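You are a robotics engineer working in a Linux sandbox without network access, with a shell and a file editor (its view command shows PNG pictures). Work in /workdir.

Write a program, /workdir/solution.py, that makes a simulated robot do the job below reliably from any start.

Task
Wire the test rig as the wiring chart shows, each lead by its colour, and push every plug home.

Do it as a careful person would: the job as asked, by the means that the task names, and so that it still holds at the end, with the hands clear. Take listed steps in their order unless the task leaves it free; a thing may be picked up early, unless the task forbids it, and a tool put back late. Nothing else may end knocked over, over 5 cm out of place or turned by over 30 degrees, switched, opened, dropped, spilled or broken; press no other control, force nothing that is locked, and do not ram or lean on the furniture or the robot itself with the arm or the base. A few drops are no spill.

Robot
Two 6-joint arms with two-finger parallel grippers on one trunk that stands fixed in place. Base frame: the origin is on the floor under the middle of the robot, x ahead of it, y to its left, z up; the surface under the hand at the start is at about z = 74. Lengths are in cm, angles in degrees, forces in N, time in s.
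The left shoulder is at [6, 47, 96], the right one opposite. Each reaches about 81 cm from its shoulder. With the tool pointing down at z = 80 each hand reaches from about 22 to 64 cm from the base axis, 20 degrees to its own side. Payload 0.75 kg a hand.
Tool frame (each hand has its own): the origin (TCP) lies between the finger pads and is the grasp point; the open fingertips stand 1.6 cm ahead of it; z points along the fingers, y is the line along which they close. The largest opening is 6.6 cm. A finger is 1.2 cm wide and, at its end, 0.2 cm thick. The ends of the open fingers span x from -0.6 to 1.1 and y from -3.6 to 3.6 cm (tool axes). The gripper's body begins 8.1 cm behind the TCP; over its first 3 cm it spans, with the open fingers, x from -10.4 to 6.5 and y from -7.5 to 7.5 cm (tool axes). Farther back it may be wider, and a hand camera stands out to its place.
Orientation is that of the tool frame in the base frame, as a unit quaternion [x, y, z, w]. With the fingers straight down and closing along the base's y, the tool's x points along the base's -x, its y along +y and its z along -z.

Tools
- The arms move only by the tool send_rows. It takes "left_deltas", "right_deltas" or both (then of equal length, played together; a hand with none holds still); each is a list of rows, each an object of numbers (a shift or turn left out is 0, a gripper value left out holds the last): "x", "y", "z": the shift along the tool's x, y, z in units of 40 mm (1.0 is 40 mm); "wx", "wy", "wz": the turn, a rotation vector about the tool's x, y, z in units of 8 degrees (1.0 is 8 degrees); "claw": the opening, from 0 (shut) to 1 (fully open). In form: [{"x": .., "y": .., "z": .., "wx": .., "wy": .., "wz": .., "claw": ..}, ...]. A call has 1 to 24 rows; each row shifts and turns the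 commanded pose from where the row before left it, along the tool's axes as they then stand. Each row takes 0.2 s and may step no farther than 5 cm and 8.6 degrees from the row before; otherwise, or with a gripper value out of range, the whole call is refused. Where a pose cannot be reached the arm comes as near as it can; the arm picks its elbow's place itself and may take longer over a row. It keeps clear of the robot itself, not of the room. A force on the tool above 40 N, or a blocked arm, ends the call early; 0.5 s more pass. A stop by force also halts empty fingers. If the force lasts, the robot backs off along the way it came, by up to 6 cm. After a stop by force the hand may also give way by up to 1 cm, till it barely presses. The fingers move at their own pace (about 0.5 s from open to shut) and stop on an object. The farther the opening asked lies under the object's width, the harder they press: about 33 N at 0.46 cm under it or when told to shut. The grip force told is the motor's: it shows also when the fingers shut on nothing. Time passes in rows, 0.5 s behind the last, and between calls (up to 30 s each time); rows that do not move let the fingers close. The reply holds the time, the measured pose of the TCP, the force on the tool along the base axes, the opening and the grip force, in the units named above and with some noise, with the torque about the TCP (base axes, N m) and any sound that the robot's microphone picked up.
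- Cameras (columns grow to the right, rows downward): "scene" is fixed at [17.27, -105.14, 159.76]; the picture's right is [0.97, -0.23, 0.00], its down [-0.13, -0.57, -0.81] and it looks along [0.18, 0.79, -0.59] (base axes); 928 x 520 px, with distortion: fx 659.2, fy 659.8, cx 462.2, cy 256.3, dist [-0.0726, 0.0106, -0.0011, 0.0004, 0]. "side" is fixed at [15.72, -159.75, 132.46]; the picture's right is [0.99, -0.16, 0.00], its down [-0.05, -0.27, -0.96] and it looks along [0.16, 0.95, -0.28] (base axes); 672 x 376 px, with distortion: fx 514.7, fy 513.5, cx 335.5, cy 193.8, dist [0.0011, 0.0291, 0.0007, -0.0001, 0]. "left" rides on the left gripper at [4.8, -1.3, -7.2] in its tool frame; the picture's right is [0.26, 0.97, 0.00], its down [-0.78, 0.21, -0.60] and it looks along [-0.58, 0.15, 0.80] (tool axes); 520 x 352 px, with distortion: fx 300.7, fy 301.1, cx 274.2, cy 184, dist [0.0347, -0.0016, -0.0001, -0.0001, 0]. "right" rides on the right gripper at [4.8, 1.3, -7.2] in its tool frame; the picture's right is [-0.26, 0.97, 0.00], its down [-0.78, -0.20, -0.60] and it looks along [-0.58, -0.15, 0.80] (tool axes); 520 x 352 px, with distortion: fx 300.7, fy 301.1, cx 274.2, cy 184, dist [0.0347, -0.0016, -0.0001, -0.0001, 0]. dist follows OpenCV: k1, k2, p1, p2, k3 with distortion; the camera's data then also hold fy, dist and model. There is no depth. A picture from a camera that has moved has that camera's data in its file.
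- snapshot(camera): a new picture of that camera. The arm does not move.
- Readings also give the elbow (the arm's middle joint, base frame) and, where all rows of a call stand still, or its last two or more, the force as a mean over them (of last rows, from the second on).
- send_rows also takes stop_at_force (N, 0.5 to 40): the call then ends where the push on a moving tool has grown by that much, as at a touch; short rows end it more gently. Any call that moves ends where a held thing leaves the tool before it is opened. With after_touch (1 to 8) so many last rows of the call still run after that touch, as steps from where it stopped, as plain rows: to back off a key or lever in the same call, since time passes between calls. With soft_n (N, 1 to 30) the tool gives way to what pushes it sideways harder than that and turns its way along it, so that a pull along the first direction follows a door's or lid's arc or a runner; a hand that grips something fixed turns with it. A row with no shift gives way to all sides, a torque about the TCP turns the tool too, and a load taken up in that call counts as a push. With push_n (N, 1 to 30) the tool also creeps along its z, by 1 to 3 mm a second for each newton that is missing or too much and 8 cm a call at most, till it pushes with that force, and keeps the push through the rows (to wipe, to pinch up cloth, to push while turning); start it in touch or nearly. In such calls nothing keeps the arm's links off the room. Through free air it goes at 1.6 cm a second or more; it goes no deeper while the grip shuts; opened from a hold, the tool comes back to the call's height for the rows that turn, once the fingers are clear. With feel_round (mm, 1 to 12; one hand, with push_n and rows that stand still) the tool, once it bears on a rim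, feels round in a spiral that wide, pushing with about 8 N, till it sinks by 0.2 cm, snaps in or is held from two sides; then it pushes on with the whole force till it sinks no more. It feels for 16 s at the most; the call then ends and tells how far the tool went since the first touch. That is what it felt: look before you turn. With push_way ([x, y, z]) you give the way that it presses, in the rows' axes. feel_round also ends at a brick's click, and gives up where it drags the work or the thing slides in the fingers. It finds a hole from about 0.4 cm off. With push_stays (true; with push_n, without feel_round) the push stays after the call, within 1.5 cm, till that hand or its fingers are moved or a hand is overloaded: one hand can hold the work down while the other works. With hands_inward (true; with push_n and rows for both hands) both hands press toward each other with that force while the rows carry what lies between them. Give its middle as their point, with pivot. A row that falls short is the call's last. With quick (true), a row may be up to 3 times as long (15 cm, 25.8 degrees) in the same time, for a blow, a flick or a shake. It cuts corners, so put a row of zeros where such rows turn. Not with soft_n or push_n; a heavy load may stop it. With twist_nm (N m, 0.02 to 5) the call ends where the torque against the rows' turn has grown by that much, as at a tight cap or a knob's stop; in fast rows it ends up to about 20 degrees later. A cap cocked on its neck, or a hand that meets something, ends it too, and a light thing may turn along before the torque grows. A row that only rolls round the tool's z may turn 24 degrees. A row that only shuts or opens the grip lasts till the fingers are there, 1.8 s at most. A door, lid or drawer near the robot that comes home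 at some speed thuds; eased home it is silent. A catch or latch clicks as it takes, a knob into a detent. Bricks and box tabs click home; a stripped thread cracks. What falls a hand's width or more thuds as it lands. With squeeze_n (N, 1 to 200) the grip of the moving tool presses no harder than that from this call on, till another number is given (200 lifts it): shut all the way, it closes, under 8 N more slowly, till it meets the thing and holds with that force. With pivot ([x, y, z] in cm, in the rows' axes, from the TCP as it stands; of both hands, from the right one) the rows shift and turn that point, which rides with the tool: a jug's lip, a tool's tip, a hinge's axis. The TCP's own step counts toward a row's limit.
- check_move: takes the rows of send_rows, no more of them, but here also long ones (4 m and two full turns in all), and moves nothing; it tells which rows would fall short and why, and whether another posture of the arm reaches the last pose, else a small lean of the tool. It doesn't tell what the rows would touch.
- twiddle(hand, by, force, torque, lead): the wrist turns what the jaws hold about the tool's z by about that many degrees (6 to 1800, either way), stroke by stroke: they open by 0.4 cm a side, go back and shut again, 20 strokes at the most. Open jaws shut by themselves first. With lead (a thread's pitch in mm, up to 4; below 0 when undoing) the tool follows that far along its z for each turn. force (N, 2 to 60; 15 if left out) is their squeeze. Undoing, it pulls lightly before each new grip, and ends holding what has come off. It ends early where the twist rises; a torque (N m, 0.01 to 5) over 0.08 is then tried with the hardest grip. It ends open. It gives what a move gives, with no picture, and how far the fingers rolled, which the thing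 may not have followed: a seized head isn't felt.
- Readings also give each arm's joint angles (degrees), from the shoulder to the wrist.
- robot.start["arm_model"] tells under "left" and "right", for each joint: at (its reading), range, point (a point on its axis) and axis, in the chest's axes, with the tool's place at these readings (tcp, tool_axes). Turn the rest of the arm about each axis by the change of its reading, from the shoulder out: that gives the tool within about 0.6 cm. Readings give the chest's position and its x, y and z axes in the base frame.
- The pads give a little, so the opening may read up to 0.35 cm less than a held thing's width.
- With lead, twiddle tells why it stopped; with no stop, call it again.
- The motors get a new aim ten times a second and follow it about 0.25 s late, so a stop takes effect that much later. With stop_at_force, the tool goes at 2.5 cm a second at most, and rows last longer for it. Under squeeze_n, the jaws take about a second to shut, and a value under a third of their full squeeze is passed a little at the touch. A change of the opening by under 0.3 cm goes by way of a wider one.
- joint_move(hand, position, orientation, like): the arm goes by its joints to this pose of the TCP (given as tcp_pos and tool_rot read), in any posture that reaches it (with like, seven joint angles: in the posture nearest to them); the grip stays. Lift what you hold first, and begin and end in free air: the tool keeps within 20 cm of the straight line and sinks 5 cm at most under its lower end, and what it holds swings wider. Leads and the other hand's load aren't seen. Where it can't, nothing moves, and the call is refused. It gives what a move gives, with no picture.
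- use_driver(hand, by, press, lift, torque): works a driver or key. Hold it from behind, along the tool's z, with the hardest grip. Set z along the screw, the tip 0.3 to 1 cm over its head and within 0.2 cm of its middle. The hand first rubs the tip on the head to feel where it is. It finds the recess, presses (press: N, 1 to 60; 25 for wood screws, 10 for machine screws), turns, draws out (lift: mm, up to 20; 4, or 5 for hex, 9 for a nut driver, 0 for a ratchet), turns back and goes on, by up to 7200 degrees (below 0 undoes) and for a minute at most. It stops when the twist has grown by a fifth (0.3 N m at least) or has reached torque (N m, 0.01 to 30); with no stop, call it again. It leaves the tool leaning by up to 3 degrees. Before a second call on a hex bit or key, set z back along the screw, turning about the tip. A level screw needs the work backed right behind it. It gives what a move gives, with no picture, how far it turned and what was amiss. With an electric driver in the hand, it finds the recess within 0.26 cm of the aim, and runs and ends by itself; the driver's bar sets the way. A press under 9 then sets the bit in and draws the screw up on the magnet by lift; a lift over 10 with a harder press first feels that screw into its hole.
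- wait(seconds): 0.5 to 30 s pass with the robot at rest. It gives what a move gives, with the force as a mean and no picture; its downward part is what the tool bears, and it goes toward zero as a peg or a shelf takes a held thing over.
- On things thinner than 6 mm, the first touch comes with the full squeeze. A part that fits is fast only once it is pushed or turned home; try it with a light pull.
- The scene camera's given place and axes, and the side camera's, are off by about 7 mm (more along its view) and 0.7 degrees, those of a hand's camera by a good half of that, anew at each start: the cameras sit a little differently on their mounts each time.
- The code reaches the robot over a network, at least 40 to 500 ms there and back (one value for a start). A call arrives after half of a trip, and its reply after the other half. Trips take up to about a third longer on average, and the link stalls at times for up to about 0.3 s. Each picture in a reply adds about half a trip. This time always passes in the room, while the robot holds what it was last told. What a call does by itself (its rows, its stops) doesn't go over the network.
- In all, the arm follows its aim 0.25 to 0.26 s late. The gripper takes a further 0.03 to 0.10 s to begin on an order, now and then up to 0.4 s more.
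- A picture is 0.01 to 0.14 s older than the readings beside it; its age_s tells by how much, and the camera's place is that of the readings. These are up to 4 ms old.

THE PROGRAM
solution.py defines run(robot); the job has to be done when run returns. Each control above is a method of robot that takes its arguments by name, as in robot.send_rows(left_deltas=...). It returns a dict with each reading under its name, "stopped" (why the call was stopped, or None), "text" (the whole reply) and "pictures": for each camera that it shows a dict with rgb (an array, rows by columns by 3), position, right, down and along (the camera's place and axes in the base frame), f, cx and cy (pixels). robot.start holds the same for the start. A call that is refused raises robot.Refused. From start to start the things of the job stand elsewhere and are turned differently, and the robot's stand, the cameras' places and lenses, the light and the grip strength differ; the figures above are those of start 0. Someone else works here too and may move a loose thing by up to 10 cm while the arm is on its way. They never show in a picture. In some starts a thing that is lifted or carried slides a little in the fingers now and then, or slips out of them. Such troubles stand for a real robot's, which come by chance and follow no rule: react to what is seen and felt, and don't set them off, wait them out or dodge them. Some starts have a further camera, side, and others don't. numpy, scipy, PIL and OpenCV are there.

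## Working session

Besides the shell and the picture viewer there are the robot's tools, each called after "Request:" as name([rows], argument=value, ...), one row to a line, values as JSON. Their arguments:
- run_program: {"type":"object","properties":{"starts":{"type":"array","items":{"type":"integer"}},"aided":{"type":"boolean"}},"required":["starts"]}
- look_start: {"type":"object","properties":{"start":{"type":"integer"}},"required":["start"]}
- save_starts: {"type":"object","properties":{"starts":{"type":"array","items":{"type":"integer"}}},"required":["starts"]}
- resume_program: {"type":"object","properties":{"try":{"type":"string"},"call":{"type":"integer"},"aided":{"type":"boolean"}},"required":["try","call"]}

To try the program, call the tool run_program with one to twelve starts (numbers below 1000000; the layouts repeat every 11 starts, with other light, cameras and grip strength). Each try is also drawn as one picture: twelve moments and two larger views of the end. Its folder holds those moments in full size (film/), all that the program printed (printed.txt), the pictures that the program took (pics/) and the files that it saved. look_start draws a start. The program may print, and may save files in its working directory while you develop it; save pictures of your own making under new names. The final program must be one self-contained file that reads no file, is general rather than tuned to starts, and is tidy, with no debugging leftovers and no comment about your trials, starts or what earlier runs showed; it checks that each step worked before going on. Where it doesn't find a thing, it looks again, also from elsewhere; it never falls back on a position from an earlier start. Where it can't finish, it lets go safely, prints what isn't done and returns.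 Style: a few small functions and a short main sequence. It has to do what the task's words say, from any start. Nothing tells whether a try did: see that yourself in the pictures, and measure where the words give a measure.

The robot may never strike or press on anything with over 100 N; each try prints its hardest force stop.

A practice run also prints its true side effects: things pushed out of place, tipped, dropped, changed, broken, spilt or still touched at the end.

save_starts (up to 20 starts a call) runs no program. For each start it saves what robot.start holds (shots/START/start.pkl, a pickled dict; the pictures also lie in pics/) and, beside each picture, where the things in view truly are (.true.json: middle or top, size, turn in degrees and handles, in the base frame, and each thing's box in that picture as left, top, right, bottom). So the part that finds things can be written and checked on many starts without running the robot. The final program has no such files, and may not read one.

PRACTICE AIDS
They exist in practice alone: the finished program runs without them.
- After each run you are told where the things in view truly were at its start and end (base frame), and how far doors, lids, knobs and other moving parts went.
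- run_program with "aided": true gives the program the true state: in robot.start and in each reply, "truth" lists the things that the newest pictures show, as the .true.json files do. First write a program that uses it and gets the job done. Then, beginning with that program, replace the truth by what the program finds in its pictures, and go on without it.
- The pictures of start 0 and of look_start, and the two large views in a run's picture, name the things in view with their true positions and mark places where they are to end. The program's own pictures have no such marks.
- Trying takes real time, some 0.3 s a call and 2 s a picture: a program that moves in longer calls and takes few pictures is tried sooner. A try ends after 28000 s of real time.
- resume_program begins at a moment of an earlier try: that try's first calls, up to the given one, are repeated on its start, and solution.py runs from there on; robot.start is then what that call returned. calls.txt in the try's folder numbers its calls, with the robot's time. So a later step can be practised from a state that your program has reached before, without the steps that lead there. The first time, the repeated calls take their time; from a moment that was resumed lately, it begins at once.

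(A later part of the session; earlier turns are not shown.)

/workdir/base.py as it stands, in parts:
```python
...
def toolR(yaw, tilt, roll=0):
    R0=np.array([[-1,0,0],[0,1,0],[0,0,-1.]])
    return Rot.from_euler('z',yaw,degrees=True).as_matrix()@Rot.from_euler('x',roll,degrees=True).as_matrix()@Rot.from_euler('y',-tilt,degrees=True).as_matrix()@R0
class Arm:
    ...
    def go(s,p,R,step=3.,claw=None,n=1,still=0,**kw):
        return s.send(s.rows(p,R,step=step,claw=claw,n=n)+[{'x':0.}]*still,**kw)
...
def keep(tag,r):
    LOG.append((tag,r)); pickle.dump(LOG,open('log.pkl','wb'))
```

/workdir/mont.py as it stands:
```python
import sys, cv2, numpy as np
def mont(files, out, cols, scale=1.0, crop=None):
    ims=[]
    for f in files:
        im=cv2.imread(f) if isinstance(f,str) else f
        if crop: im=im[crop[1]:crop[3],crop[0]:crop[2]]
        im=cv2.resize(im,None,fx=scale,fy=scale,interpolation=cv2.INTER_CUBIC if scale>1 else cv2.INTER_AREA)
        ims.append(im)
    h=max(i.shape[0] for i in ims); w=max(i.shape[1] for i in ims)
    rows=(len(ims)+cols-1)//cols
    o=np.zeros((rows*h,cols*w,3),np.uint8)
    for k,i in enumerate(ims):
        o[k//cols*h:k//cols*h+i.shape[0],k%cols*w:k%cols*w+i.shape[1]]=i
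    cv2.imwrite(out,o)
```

View /workdir/v/b.png

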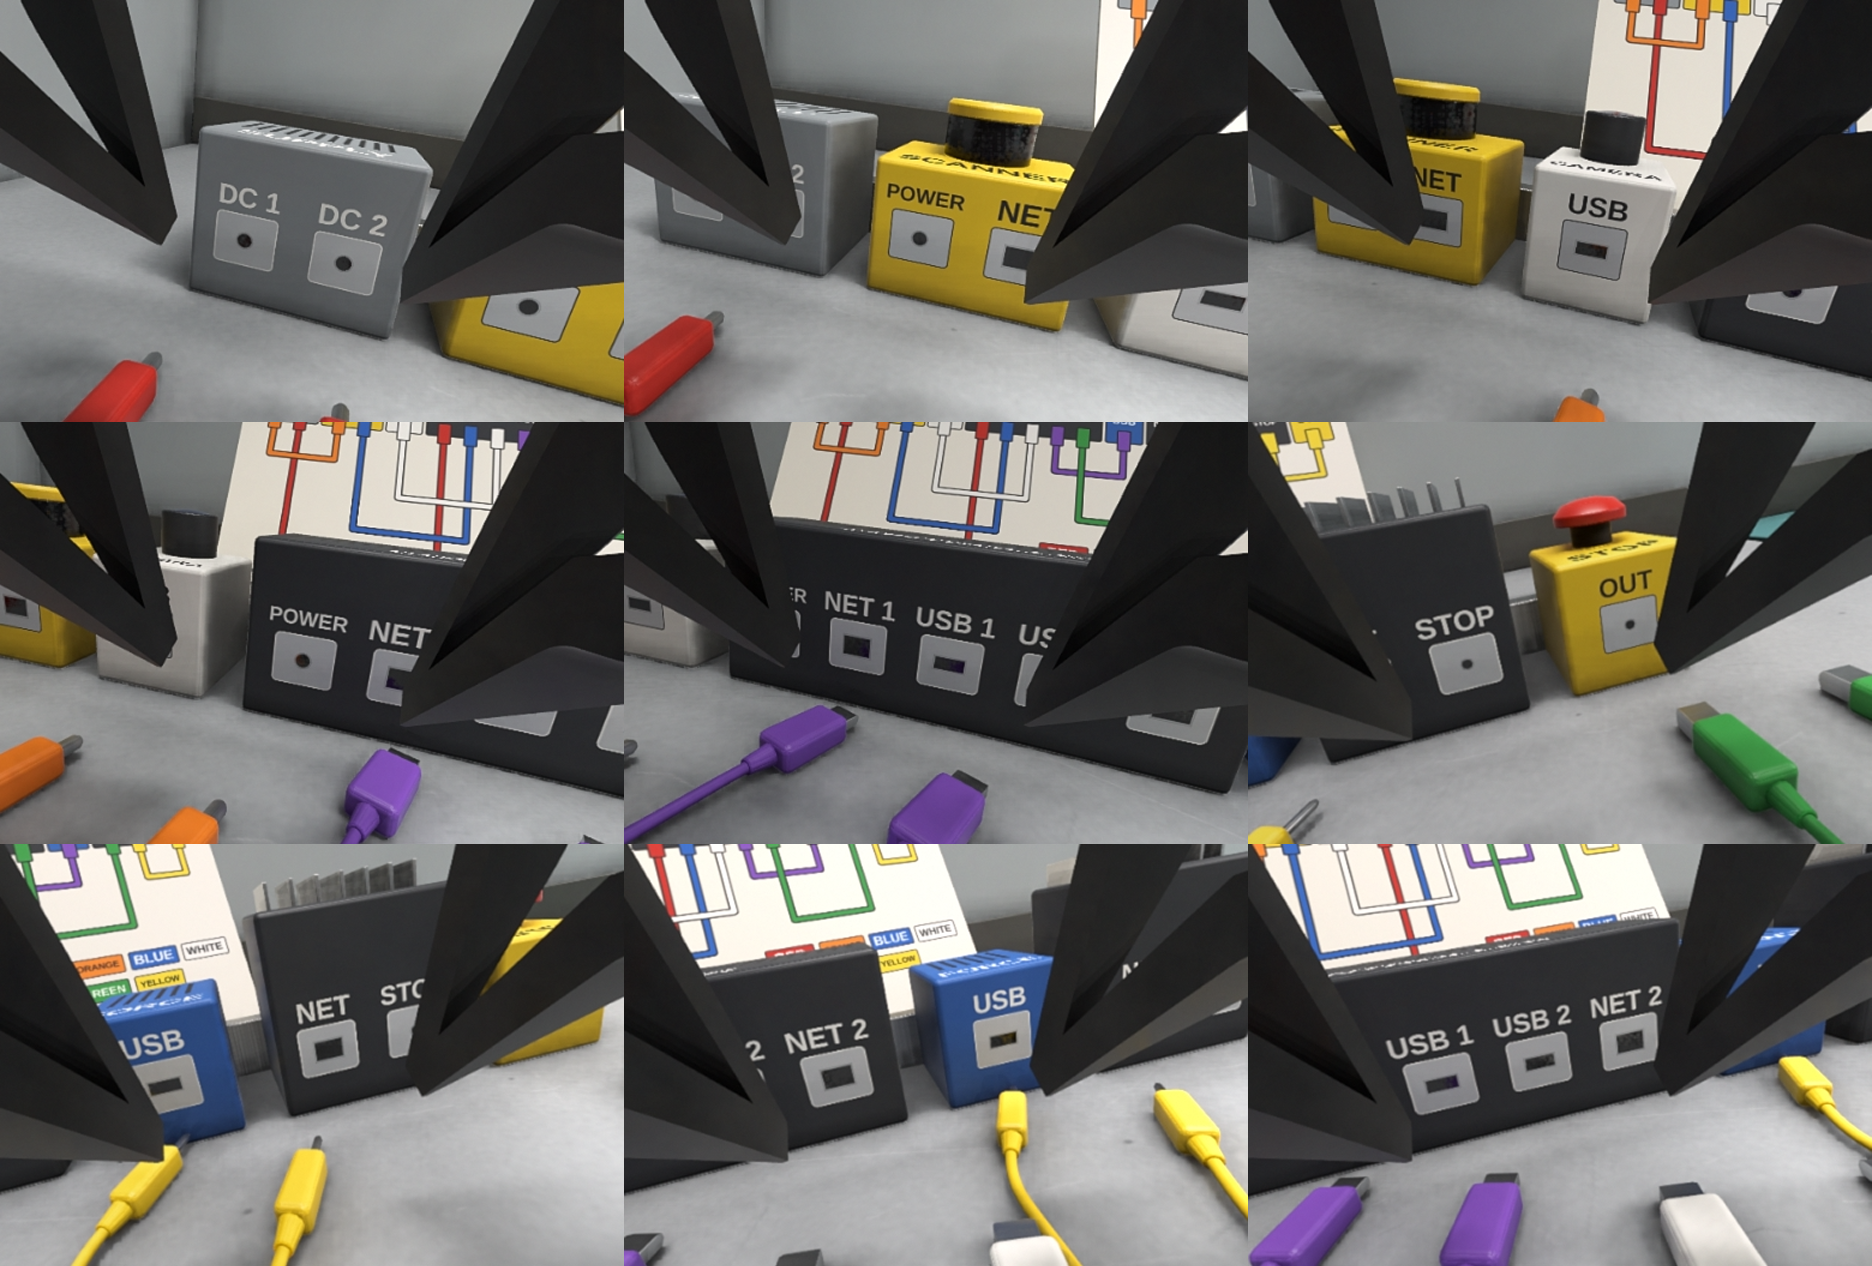

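```bash
cd /workdir; cat > e2.py <<'E'
def run(robot):
    L,R=Arm(robot,'left'),Arm(robot,'right')
    def snap(A,tag):
        r=robot.snapshot(camera=A.side); keep((A.side,tag),r)
    R.go([30,-35,100],toolR(0,0))
    L.go([30,35,100],toolR(0,0))
    keep(('scene',0),robot.snapshot(camera='scene'))
    for A,ys in ((L,(42,26,10)),(R,(-34,-18,-4))):
        for y in ys:
            A.go([38,y,100],toolR(0,0)); snap(A,'top')
        A.go([42,ys[2],98],toolR(0,40)); snap(A,'chart')
        for y in ys[::-1]:
            A.go([42,y,88],toolR(0,30)); snap(A,'rig')
        A.go([30,35 if A is L else -35,100],toolR(0,0))
E
cat base.py e2.py > solution.py
```

```text
(no output)
```

Request:
run_program(starts=[0,1,2,3,4,5,6,7,8,9,10])

```text
start 0: the program ran to its end; ended at 35 s after 33 calls; force stops 0; side effects: none; picture: runs/003_start0/film.png
truly, at the start (base frame, cm): red lead middle [36.0, 39.3, 74.3]; red plug middle [48.0, 42.7, 74.6], turned -89.0 degrees; red plug middle [48.2, 36.5, 74.6], turned -89.0 degrees; orange lead middle [35.6, 17.8, 74.7]; orange plug middle [47.8, 17.9, 74.6], turned -101.0 degrees; orange plug middle [46.6, 11.8, 74.6], turned -101.0 degrees; blue lead middle [26.2, 18.0, 74.2]; blue plug middle [36.3, 25.8, 74.7], turned -67.0 degrees; blue plug middle [38.7, 20.1, 74.7], turned -67.0 degrees; white lead middle [34.0, -6.0, 74.3]; white plug middle [46.5, -5.1, 74.6], turned -100.0 degrees; white plug middle [45.4, -11.2, 74.6], turned -100.0 degrees; purple lead middle [39.1, 7.8, 74.3]; purple plug middle [51.6, 6.4, 74.6], turned -111.0 degrees; purple plug middle [49.4, 0.6, 74.6], turned -111.0 degrees; green lead middle [36.4, -37.9, 74.3]
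truly, at the end (base frame, cm): red lead middle [36.0, 39.3, 74.3]; red plug middle [48.0, 42.7, 74.6], turned -89.0 degrees; red plug middle [48.2, 36.5, 74.6], turned -89.0 degrees; orange lead middle [35.6, 17.8, 74.7]; orange plug middle [47.8, 17.9, 74.6], turned -101.0 degrees; orange plug middle [46.6, 11.8, 74.6], turned -101.0 degrees; blue lead middle [26.2, 18.0, 74.2]; blue plug middle [36.3, 25.8, 74.7], turned -67.0 degrees; blue plug middle [38.7, 20.1, 74.7], turned -67.0 degrees; white lead middle [34.0, -6.0, 74.3]; white plug middle [46.5, -5.1, 74.6], turned -100.0 degrees; white plug middle [45.4, -11.2, 74.6], turned -100.0 degrees; purple lead middle [39.1, 7.8, 74.3]; purple plug middle [51.6, 6.4, 74.6], turned -111.0 degrees; purple plug middle [49.4, 0.6, 74.6], turned -111.0 degrees; green lead middle [36.4, -37.9, 74.3]

start 1: the program ran to its end; ended at 32 s after 33 calls; force stops 0; side effects: none; picture: runs/003_start1/film.png
truly, at the start (base frame, cm): red lead middle [33.1, 37.8, 74.3]; red plug middle [44.9, 42.1, 74.6], turned -85.0 degrees; red plug middle [45.5, 35.9, 74.6], turned -85.0 degrees; orange lead middle [37.8, 18.1, 74.8]; orange plug middle [50.1, 19.4, 74.6], turned -99.0 degrees; orange plug middle [49.1, 13.2, 74.6], turned -99.0 degrees; blue lead middle [29.7, 17.3, 74.3]; blue plug middle [41.8, 21.0, 74.7], turned -87.0 degrees; blue plug middle [42.1, 14.8, 74.7], turned -87.0 degrees; white lead middle [34.2, -5.6, 74.4]; white plug middle [47.0, -6.9, 74.6], turned -110.0 degrees; white plug middle [44.1, -12.6, 74.6], turned -108.0 degrees; purple lead middle [33.7, -1.0, 74.4]; purple plug middle [44.1, 6.1, 74.6], turned -73.0 degrees; purple plug middle [46.0, 0.2, 74.6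], turned -72.0 degrees; green lead middle [34.8, -38.9, 74.3]
truly, at the end (base frame, cm): red lead middle [33.1, 37.8, 74.3]; red plug middle [44.9, 42.1, 74.6], turned -85.0 degrees; red plug middle [45.5, 35.9, 74.6], turned -85.0 degrees; orange lead middle [37.8, 18.1, 74.8]; orange plug middle [50.1, 19.4, 74.6], turned -99.0 degrees; orange plug middle [49.1, 13.2, 74.6], turned -99.0 degrees; blue lead middle [29.7, 17.3, 74.3]; blue plug middle [41.8, 21.0, 74.7], turned -87.0 degrees; blue plug middle [42.1, 14.8, 74.7], turned -87.0 degrees; white lead middle [34.2, -5.6, 74.4]; white plug middle [47.0, -6.9, 74.6], turned -110.0 degrees; white plug middle [44.1, -12.6, 74.6], turned -108.0 degrees; purple lead middle [33.7, -1.0, 74.4]; purple plug middle [44.1, 6.1, 74.6], turned -73.0 degrees; purple plug middle [46.0, 0.2, 74.6], turned -72.0 degrees; green lead middle [34.8, -38.9, 74.3]

start 2: the program ran to its end; ended at 33 s after 33 calls; force stops 0; side effects: none; picture: runs/003_start2/film.png
truly, at the start (base frame, cm): red lead middle [37.5, 41.0, 74.4]; red plug middle [50.2, 45.3, 74.6], turned -82.0 degrees; red plug middle [48.7, 40.0, 74.6], turned -80.0 degrees; orange lead middle [31.5, 15.1, 74.3]; orange plug middle [43.4, 19.3, 74.6], turned -85.0 degrees; orange plug middle [43.9, 13.1, 74.6], turned -85.0 degrees; blue lead middle [41.0, 33.4, 74.4]; blue plug middle [53.4, 33.9, 74.7], turned -103.0 degrees; blue plug middle [52.6, 27.8, 74.7], turned -102.0 degrees; white lead middle [38.5, -9.0, 74.3]; white plug middle [50.4, -5.4, 74.6], turned -87.0 degrees; white plug middle [50.7, -11.6, 74.6], turned -87.0 degrees; purple lead middle [40.2, 3.0, 74.3]; purple plug middle [52.0, 7.2, 74.6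], turned -85.0 degrees; purple plug middle [52.6, 1.0, 74.6], turned -85.0 degrees; green lead middle [29.4, -33.2, 74.4]
truly, at the end (base frame, cm): red lead middle [37.5, 41.0, 74.4]; red plug middle [50.2, 45.3, 74.6], turned -82.0 degrees; red plug middle [48.7, 40.0, 74.6], turned -80.0 degrees; orange lead middle [31.5, 15.1, 74.3]; orange plug middle [43.4, 19.3, 74.6], turned -85.0 degrees; orange plug middle [43.9, 13.1, 74.6], turned -85.0 degrees; blue lead middle [41.0, 33.4, 74.4]; blue plug middle [53.4, 33.9, 74.7], turned -103.0 degrees; blue plug middle [52.6, 27.8, 74.7], turned -102.0 degrees; white lead middle [38.5, -9.0, 74.3]; white plug middle [50.4, -5.4, 74.6], turned -87.0 degrees; white plug middle [50.7, -11.6, 74.6], turned -87.0 degrees; purple lead middle [40.2, 3.0, 74.3]; purple plug middle [52.0, 7.2, 74.6], turned -85.0 degrees; purple plug middle [52.6, 1.0, 74.6], turned -85.0 degrees; green lead middle [29.4, -33.2, 74.4]

start 3: the program ran to its end; ended at 51 s after 33 calls; force stops 0; side effects: none; picture: runs/003_start3/film.png
truly, at the start (base frame, cm): red lead middle [34.0, 35.4, 74.4]; red plug middle [42.3, 44.9, 74.6], turned -59.0 degrees; red plug middle [45.6, 39.7, 74.6], turned -58.0 degrees; orange lead middle [33.7, 14.4, 74.3]; orange plug middle [44.4, 17.5, 74.6], turned -70.0 degrees; orange plug middle [46.5, 11.7, 74.6], turned -70.0 degrees; blue lead middle [29.1, 31.9, 74.4]; blue plug middle [41.9, 33.2, 74.7], turned -97.0 degrees; blue plug middle [40.7, 27.0, 74.7], turned -99.0 degrees; white lead middle [35.6, -5.9, 74.3]; white plug middle [47.4, -1.8, 74.6], turned -86.0 degrees; white plug middle [47.9, -8.0, 74.6], turned -86.0 degrees; purple lead middle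 [27.2, 9.1, 74.3]; purple plug middle [39.8, 8.7, 74.6], turned -106.0 degrees; purple plug middle [38.0, 2.7, 74.6], turned -106.0 degrees; green lead middle [34.8, -21.3, 74.3]
truly, at the end (base frame, cm): red lead middle [34.0, 35.4, 74.4]; red plug middle [42.3, 44.9, 74.6], turned -59.0 degrees; red plug middle [45.6, 39.7, 74.6], turned -58.0 degrees; orange lead middle [33.7, 14.4, 74.3]; orange plug middle [44.4, 17.5, 74.6], turned -70.0 degrees; orange plug middle [46.5, 11.7, 74.6], turned -70.0 degrees; blue lead middle [29.1, 31.9, 74.4]; blue plug middle [41.9, 33.2, 74.7], turned -97.0 degrees; blue plug middle [40.7, 27.0, 74.7], turned -99.0 degrees; white lead middle [35.6, -5.9, 74.3]; white plug middle [47.4, -1.8, 74.6], turned -86.0 degrees; white plug middle [47.9, -8.0, 74.6], turned -86.0 degrees; purple lead middle [27.2, 9.1, 74.3]; purple plug middle [39.8, 8.7, 74.6], turned -106.0 degrees; purple plug middle [38.0, 2.7, 74.6], turned -106.0 degrees; green lead middle [34.8, -21.3, 74.3]

start 4: the program ran to its end; ended at 32 s after 33 calls; force stops 0; side effects: none; picture: runs/003_start4/film.png
truly, at the start (base frame, cm): red lead middle [28.0, 47.7, 74.3]; red plug middle [40.2, 44.9, 74.6], turned -117.0 degrees; red plug middle [37.3, 39.4, 74.6], turned -117.0 degrees; orange lead middle [27.4, 25.8, 74.4]; orange plug middle [39.0, 20.8, 74.7], turned -118.0 degrees; orange plug middle [35.1, 16.2, 74.7], turned -128.0 degrees; blue lead middle [31.0, 24.3, 74.4]; blue plug middle [40.3, 33.0, 74.7], turned -65.0 degrees; blue plug middle [43.2, 27.4, 74.7], turned -60.0 degrees; white lead middle [26.2, -9.9, 74.3]; white plug middle [36.8, -3.3, 74.6], turned -72.0 degrees; white plug middle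 [38.7, -9.2, 74.6], turned -72.0 degrees; purple lead middle [34.0, 3.6, 74.3]; purple plug middle [46.6, 3.7, 74.6], turned -104.0 degrees; purple plug middle [45.1, -2.3, 74.6], turned -104.0 degrees; green lead middle [35.6, -36.4, 74.3]
truly, at the end (base frame, cm): red lead middle [28.0, 47.7, 74.3]; red plug middle [40.2, 44.9, 74.6], turned -117.0 degrees; red plug middle [37.3, 39.4, 74.6], turned -117.0 degrees; orange lead middle [27.4, 25.8, 74.4]; orange plug middle [39.0, 20.8, 74.7], turned -118.0 degrees; orange plug middle [35.1, 16.2, 74.7], turned -128.0 degrees; blue lead middle [31.0, 24.3, 74.4]; blue plug middle [40.3, 33.0, 74.7], turned -65.0 degrees; blue plug middle [43.2, 27.4, 74.7], turned -60.0 degrees; white lead middle [26.2, -9.9, 74.3]; white plug middle [36.8, -3.3, 74.6], turned -72.0 degrees; white plug middle [38.7, -9.2, 74.6], turned -72.0 degrees; purple lead middle [34.0, 3.6, 74.3]; purple plug middle [46.6, 3.7, 74.6], turned -104.0 degrees; purple plug middle [45.1, -2.3, 74.6], turned -104.0 degrees; green lead middle [35.6, -36.4, 74.3]

start 5: the program ran to its end; ended at 38 s after 33 calls; force stops 0; side effects: none; picture: runs/003_start5/film.png
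truly, at the start (base frame, cm): red lead middle [27.8, 41.5, 74.3]; red plug middle [39.5, 45.8, 74.6], turned -84.0 degrees; red plug middle [40.1, 39.6, 74.6], turned -84.0 degrees; orange lead middle [27.9, 16.3, 74.5]; orange plug middle [39.0, 11.0, 75.1], turned -128.0 degrees; orange plug middle [36.9, 7.9, 74.7], turned -120.0 degrees; blue lead middle [34.4, 13.7, 74.3]; blue plug middle [46.3, 18.6, 74.7], turned -88.0 degrees; blue plug middle [46.9, 12.3, 74.7], turned -80.0 degrees; white lead middle [29.9, -5.5, 74.3]; white plug middle [42.4, -5.4, 74.6], turned -104.0 degrees; white plug middle [40.9, -11.5, 74.6], turned -104.0 degrees; purple lead middle [34.4, 3.4, 74.3]; purple plug middle [46.6, 6.2, 74.6], turned -90.0 degrees; purple plug middle [46.4, 0.0, 74.6], turned -92.0 degrees; green lead middle [31.0, -34.7, 74.3]
truly, at the end (base frame, cm): red lead middle [27.8, 41.5, 74.3]; orange lead middle [27.9, 16.3, 74.5]; orange plug middle [39.0, 11.0, 75.1], turned -128.0 degrees; orange plug middle [36.9, 7.9, 74.7], turned -120.0 degrees; blue lead middle [34.4, 13.7, 74.3]; blue plug middle [46.3, 18.6, 74.7], turned -88.0 degrees; blue plug middle [46.9, 12.3, 74.7], turned -80.0 degrees; white lead middle [29.9, -5.5, 74.3]; white plug middle [42.4, -5.4, 74.6], turned -104.0 degrees; white plug middle [40.9, -11.5, 74.6], turned -104.0 degrees; purple lead middle [34.4, 3.4, 74.3]; purple plug middle [46.6, 6.2, 74.6], turned -90.0 degrees; purple plug middle [46.4, 0.0, 74.6], turned -92.0 degrees; green lead middle [31.0, -34.7, 74.3]; green plug middle [43.7, -35.6, 74.7], turned -108.0 degrees; green plug middle [41.7, -41.5, 74.7], turned -108.0 degrees

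start 6: the program ran to its end; ended at 34 s after 33 calls; force stops 0; side effects: none; picture: runs/003_start6/film.png
truly, at the start (base frame, cm): red lead middle [34.5, 52.2, 74.3]; red plug middle [46.9, 50.2, 74.6], turned -113.0 degrees; red plug middle [44.4, 44.5, 74.6], turned -113.0 degrees; orange lead middle [31.5, 16.3, 74.4]; orange plug middle [42.5, 22.3, 74.6], turned -75.0 degrees; orange plug middle [44.1, 16.3, 74.6], turned -76.0 degrees; blue lead middle [35.8, 27.0, 74.3]; blue plug middle [47.2, 32.5, 74.7], turned -79.0 degrees; blue plug middle [48.4, 26.5, 74.7], turned -79.0 degrees; white lead middle [34.8, -0.8, 74.3]; white plug middle [47.1, -3.4, 74.6], turned -116.0 degrees; white plug middle [44.4, -8.9, 74.6], turned -116.0 degrees; purple lead middle [40.6, 12.4, 74.3]; purple plug middle [52.8, 9.6, 74.6], turned -117.0 degrees; purple plug middle [50.0, 4.1, 74.6], turned -117.0 degrees; green lead middle [39.3, -21.5, 74.4]
truly, at the end (base frame, cm): red lead middle [34.5, 52.2, 74.3]; red plug middle [46.9, 50.2, 74.6], turned -113.0 degrees; red plug middle [44.4, 44.5, 74.6], turned -113.0 degrees; orange lead middle [31.5, 16.3, 74.4]; orange plug middle [42.5, 22.3, 74.6], turned -75.0 degrees; orange plug middle [44.1, 16.3, 74.6], turned -76.0 degrees; blue lead middle [35.8, 27.0, 74.3]; blue plug middle [47.2, 32.5, 74.7], turned -79.0 degrees; blue plug middle [48.4, 26.5, 74.7], turned -79.0 degrees; white lead middle [34.8, -0.8, 74.3]; white plug middle [47.1, -3.4, 74.6], turned -116.0 degrees; white plug middle [44.4, -8.9, 74.6], turned -116.0 degrees; purple lead middle [40.6, 12.4, 74.3]; purple plug middle [52.8, 9.6, 74.6], turned -117.0 degrees; purple plug middle [50.0, 4.1, 74.6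], turned -117.0 degrees; green lead middle [39.3, -21.5, 74.4]

start 7: the program ran to its end; ended at 44 s after 33 calls; force stops 0; side effects: none; picture: runs/003_start7/film.png
truly, at the start (base frame, cm): red lead middle [35.5, 49.0, 74.3]; red plug middle [48.0, 48.0, 74.6], turned -109.0 degrees; red plug middle [46.0, 42.1, 74.6], turned -109.0 degrees; orange lead middle [29.0, 13.9, 74.3]; orange plug middle [38.4, 22.8, 74.6], turned -59.0 degrees; orange plug middle [40.5, 17.3, 74.7], turned -59.0 degrees; blue lead middle [34.7, 31.8, 74.3]; blue plug middle [46.7, 36.0, 74.7], turned -85.0 degrees; blue plug middle [47.2, 29.8, 74.7], turned -85.0 degrees; white lead middle [27.4, -8.0, 74.3]; white plug middle [38.2, -1.6, 74.6], turned -74.0 degrees; white plug middle [39.9, -7.6, 74.6], turned -74.0 degrees; purple lead middle [35.0, 8.2, 74.4]; purple plug middle [47.2, 10.9, 74.6], turned -89.0 degrees; purple plug middle [47.2, 4.9, 74.6], turned -93.0 degrees; green lead middle [35.8, -35.1, 74.3]
truly, at the end (base frame, cm): red lead middle [35.5, 49.0, 74.3]; red plug middle [48.0, 48.0, 74.6], turned -109.0 degrees; red plug middle [46.0, 42.1, 74.6], turned -109.0 degrees; orange lead middle [29.0, 13.9, 74.3]; orange plug middle [38.4, 22.8, 74.6], turned -59.0 degrees; orange plug middle [40.5, 17.3, 74.7], turned -59.0 degrees; blue lead middle [34.7, 31.8, 74.3]; blue plug middle [46.7, 36.0, 74.7], turned -85.0 degrees; blue plug middle [47.2, 29.8, 74.7], turned -85.0 degrees; white lead middle [27.4, -8.0, 74.3]; white plug middle [38.2, -1.6, 74.6], turned -74.0 degrees; white plug middle [39.9, -7.6, 74.6], turned -74.0 degrees; purple lead middle [35.0, 8.2, 74.4]; purple plug middle [47.2, 10.9, 74.6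], turned -89.0 degrees; purple plug middle [47.2, 4.9, 74.6], turned -93.0 degrees; green lead middle [35.8, -35.1, 74.3]

start 8: the program ran to its end; ended at 35 s after 33 calls; force stops 0; side effects: none; picture: runs/003_start8/film.png
truly, at the start (base frame, cm): red lead middle [27.8, 52.1, 74.3]; red plug middle [40.0, 49.2, 74.6], turned -118.0 degrees; red plug middle [37.1, 43.7, 74.6], turned -118.0 degrees; orange lead middle [33.7, 23.7, 74.3]; orange plug middle [46.3, 24.6, 74.6], turned -100.0 degrees; orange plug middle [45.1, 18.5, 74.6], turned -100.0 degrees; blue lead middle [35.0, 40.0, 74.3]; blue plug middle [47.6, 40.2, 74.7], turned -103.0 degrees; blue plug middle [46.3, 34.1, 74.7], turned -103.0 degrees; white lead middle [31.8, 2.5, 74.3]; white plug middle [43.9, -0.9, 74.6], turned -115.0 degrees; white plug middle [40.7, -6.1, 74.6], turned -119.0 degrees; purple lead middle [33.3, 6.4, 74.3]; purple plug middle [44.6, 11.4, 74.6], turned -84.0 degrees; purple plug middle [46.0, 5.3, 74.6], turned -82.0 degrees; green lead middle [27.9, -34.1, 74.3]
truly, at the end (base frame, cm): red lead middle [27.8, 52.1, 74.3]; red plug middle [40.0, 49.2, 74.6], turned -118.0 degrees; red plug middle [37.1, 43.7, 74.6], turned -118.0 degrees; orange lead middle [33.7, 23.7, 74.3]; orange plug middle [46.3, 24.6, 74.6], turned -100.0 degrees; orange plug middle [45.1, 18.5, 74.6], turned -100.0 degrees; blue lead middle [35.0, 40.0, 74.3]; blue plug middle [47.6, 40.2, 74.7], turned -103.0 degrees; blue plug middle [46.3, 34.1, 74.7], turned -103.0 degrees; white lead middle [31.8, 2.5, 74.3]; white plug middle [43.9, -0.9, 74.6], turned -115.0 degrees; white plug middle [40.7, -6.1, 74.6], turned -119.0 degrees; purple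 lead middle [33.3, 6.4, 74.3]; purple plug middle [44.6, 11.4, 74.6], turned -84.0 degrees; purple plug middle [46.0, 5.3, 74.6], turned -82.0 degrees; green lead middle [27.9, -34.1, 74.3]

start 9: the program ran to its end; ended at 36 s after 33 calls; force stops 0; side effects: none; picture: runs/003_start9/film.png
truly, at the start (base frame, cm): red lead middle [34.9, 32.2, 74.3]; red plug middle [44.3, 40.4, 74.6], turned -63.0 degrees; red plug middle [47.1, 34.9, 74.6], turned -63.0 degrees; orange lead middle [32.8, 8.6, 74.4]; orange plug middle [45.3, 9.5, 74.6], turned -100.0 degrees; orange plug middle [44.2, 3.3, 74.6], turned -100.0 degrees; blue lead middle [35.3, 22.4, 74.3]; blue plug middle [47.0, 27.3, 74.7], turned -82.0 degrees; blue plug middle [48.0, 21.1, 74.7], turned -82.0 degrees; white lead middle [31.5, -11.2, 74.4]; white plug middle [42.0, -4.1, 74.6], turned -69.0 degrees; white plug middle [43.8, -10.0, 74.6], turned -70.0 degrees; purple lead middle [40.4, 5.3, 74.3]; purple plug middle [52.8, 5.1, 74.6], turned -106.0 degrees; purple plug middle [51.3, -0.9, 74.6], turned -105.0 degrees; green lead middle [30.8, -37.5, 74.3]
truly, at the end (base frame, cm): red lead middle [34.9, 32.2, 74.3]; red plug middle [44.3, 40.4, 74.6], turned -63.0 degrees; red plug middle [47.1, 34.9, 74.6], turned -63.0 degrees; orange lead middle [32.8, 8.6, 74.4]; orange plug middle [45.3, 9.5, 74.6], turned -100.0 degrees; orange plug middle [44.2, 3.3, 74.6], turned -100.0 degrees; blue lead middle [35.3, 22.4, 74.3]; blue plug middle [47.0, 27.3, 74.7], turned -82.0 degrees; blue plug middle [48.0, 21.1, 74.7], turned -82.0 degrees; white lead middle [31.5, -11.2, 74.4]; white plug middle [42.0, -4.1, 74.6], turned -69.0 degrees; white plug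 middle [43.8, -10.0, 74.6], turned -70.0 degrees; purple lead middle [40.4, 5.3, 74.3]; purple plug middle [52.8, 5.1, 74.6], turned -106.0 degrees; purple plug middle [51.3, -0.9, 74.6], turned -105.0 degrees; green lead middle [30.8, -37.5, 74.3]

start 10: the program ran to its end; ended at 35 s after 33 calls; force stops 0; side effects: none; picture: runs/003_start10/film.png
truly, at the start (base frame, cm): red lead middle [37.9, 40.7, 74.3]; red plug middle [50.3, 42.6, 74.6], turned -96.0 degrees; red plug middle [49.6, 36.4, 74.6], turned -96.0 degrees; orange lead middle [36.9, 7.8, 74.5]; orange plug middle [45.3, 17.1, 74.7], turned -59.0 degrees; orange plug middle [48.7, 11.9, 74.6], turned -55.0 degrees; blue lead middle [39.7, 13.3, 74.4]; blue plug middle [48.1, 22.8, 74.7], turned -54.0 degrees; blue plug middle [51.5, 17.6, 74.7], turned -56.0 degrees; white lead middle [38.5, -15.9, 74.3]; white plug middle [47.1, -7.0, 74.6], turned -58.0 degrees; white plug middle [50.5, -12.1, 74.6], turned -58.0 degrees; purple lead middle [35.7, 6.4, 74.8]; purple plug middle [48.2, 7.0, 74.7], turned -102.0 degrees; purple plug middle [47.0, 0.8, 74.6], turned -100.0 degrees; green lead middle [36.9, -32.2, 74.3]
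truly, at the end (base frame, cm): red lead middle [37.9, 40.7, 74.3]; red plug middle [50.3, 42.6, 74.6], turned -96.0 degrees; red plug middle [49.6, 36.4, 74.6], turned -96.0 degrees; orange lead middle [36.9, 7.8, 74.5]; orange plug middle [45.3, 17.1, 74.7], turned -59.0 degrees; orange plug middle [48.7, 11.9, 74.6], turned -55.0 degrees; blue lead middle [39.7, 13.3, 74.4]; blue plug middle [48.1, 22.8, 74.7], turned -54.0 degrees; blue plug middle [51.5, 17.6, 74.7], turned -56.0 degrees; white lead middle [38.5, -15.9, 74.3]; white plug middle [47.1, -7.0, 74.6], turned -58.0 degrees; white plug middle [50.5, -12.1, 74.6], turned -58.0 degrees; purple lead middle [35.7, 6.4, 74.8]; purple plug middle [48.2, 7.0, 74.7], turned -102.0 degrees; purple plug middle [47.0, 0.8, 74.6], turned -100.0 degrees; green lead middle [36.9, -32.2, 74.3]
```

```bash
cd /workdir
python3 -c "
from mont import *
import pickle
L=pickle.load(open('runs/003_start5/log.pkl','rb'))
ims=[r['pictures'][t[0]]['rgb'][::-1,::-1,::-1].copy() for t,r in L[1:]]
mont(ims,'v/a.png',4,0.9)
"
```

```text
(no output)
```

View /workdir/v/a.png

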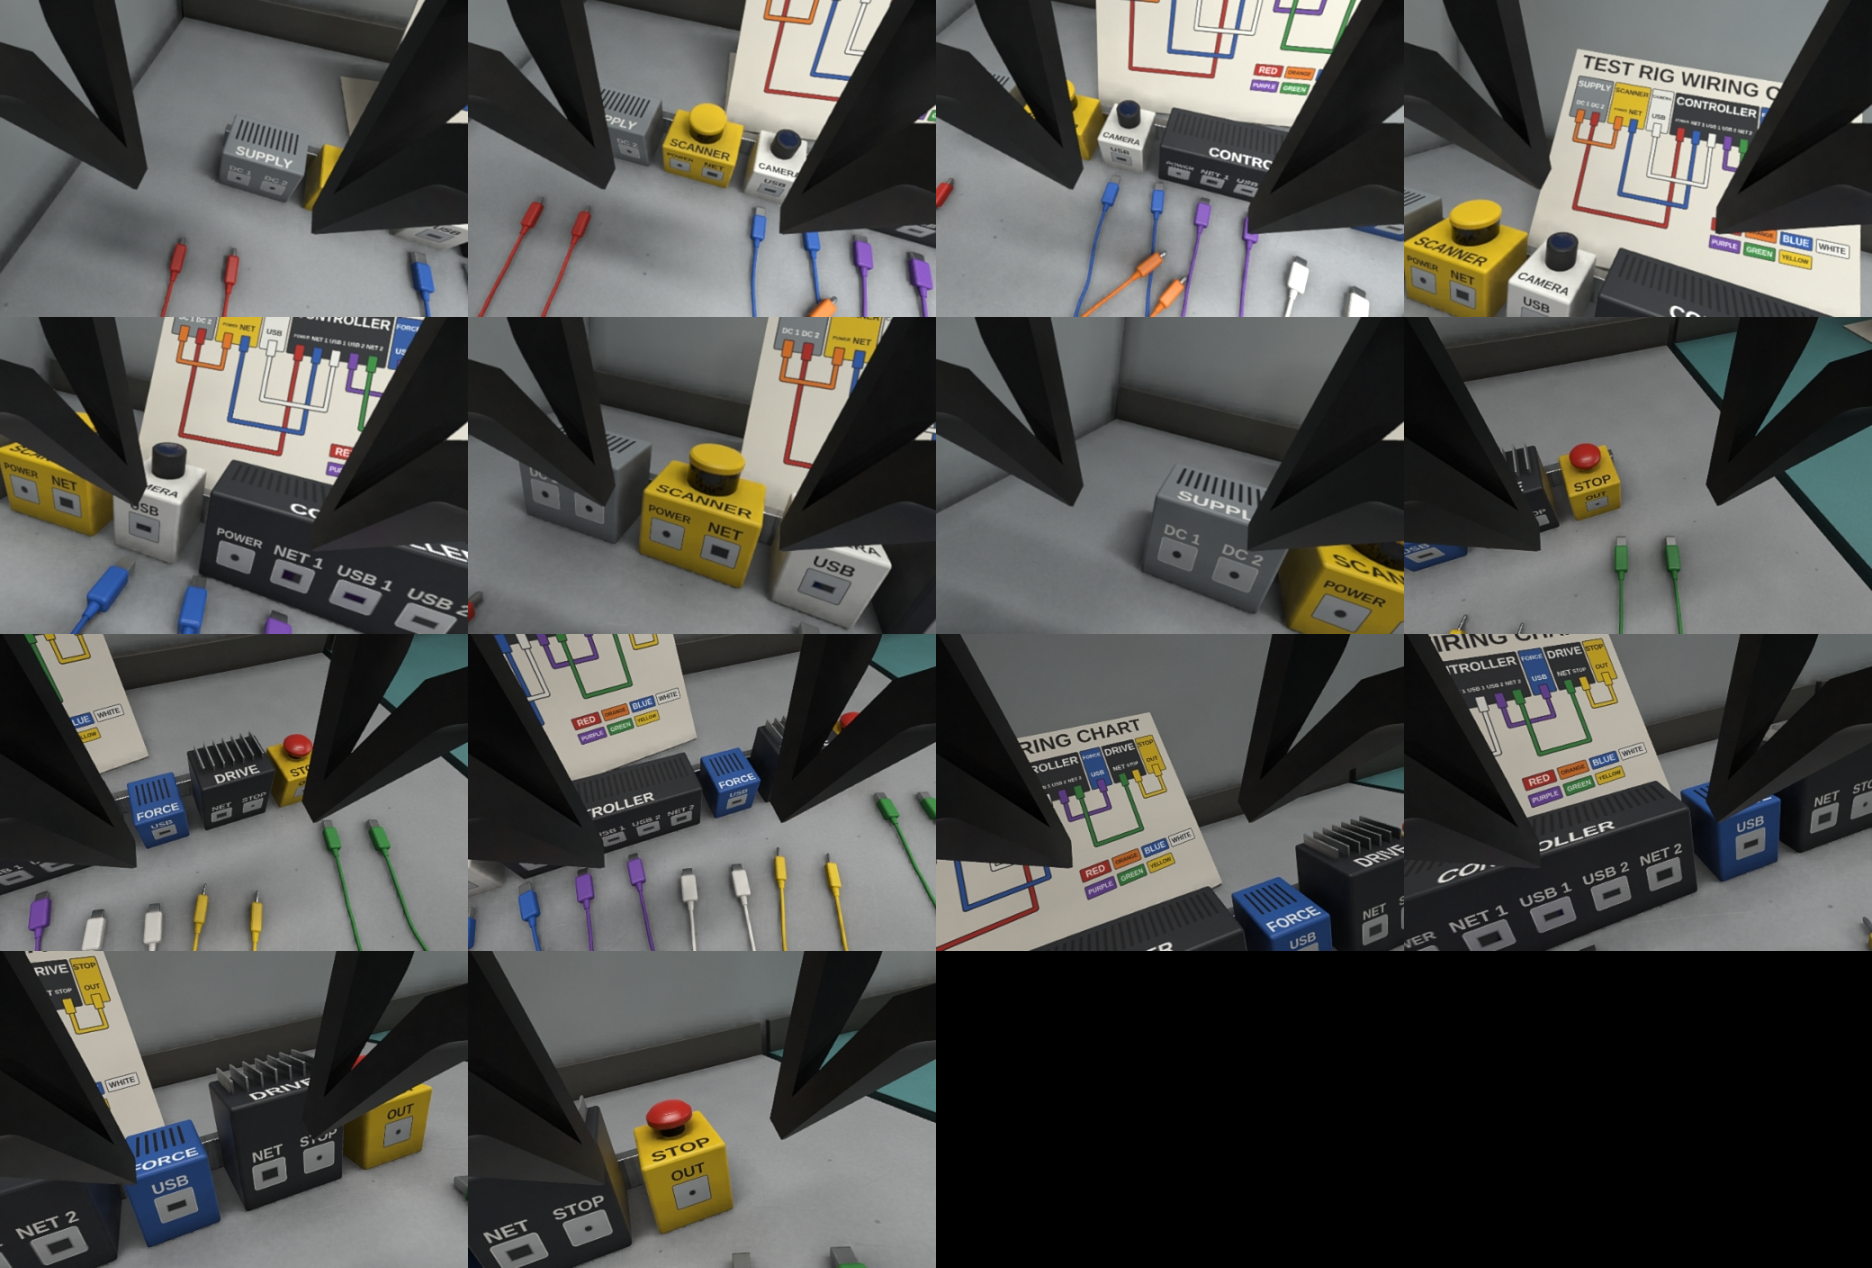

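```bash
cd /workdir; cat > dv.py <<'E'
import numpy as np, cv2, pickle, json
from mont import mont
from scipy.spatial.transform import Rotation as Rot
np.set_printoptions(precision=2, suppress=True, linewidth=200)
def load(run): return pickle.load(open(f'runs/{run}/log.pkl','rb'))
def proj(pic,P):
    Rc=np.array([pic['right'],pic['down'],pic['along']]); X=(np.asarray(P)-pic['position'])@Rc.T
    x,y=X[...,0]/X[...,2],X[...,1]/X[...,2]; k1,k2,p1,p2,k3=pic['dist']; r=x*x+y*y; g=1+k1*r+k2*r*r
    return np.stack([pic['f']*(x*g+2*p1*x*y+p2*(r+2*x*x))+pic['cx'],pic['fy']*(y*g+p1*(r+2*y*y)+2*p2*x*y)+pic['cy']],-1)
def warp(pic,P):
    u=proj(pic,P).astype(np.float32); return cv2.remap(pic['rgb'][...,::-1].copy(),u[...,0],u[...,1],cv2.INTER_CUBIC)
E
python3 -c "
from dv import *
ims=[]
for s in (3,6,7,8):
    pic=load(f'003_start{s}')[0][1]['pictures']['scene']
    ys,xs=np.meshgrid(np.arange(55,-45,-1/18),np.arange(70,48,-1/18))
    im=warp(pic,np.stack([xs,ys,0*xs+74],-1))
    for y in range(50,-45,-10): cv2.line(im,((55-y)*18,380),((55-y)*18,400),(0,0,255)); cv2.putText(im,str(y),((55-y)*18,380),0,.4,(0,0,255))
    for x in range(50,70,5): cv2.line(im,(0,(70-x)*18),(1800,(70-x)*18),(0,255,0)); cv2.putText(im,str(x),(0,(70-x)*18),0,.4,(0,0,255))
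    ims.append(im)
mont(ims,'v/a.png',1)
"
```

```text
(no output)
```

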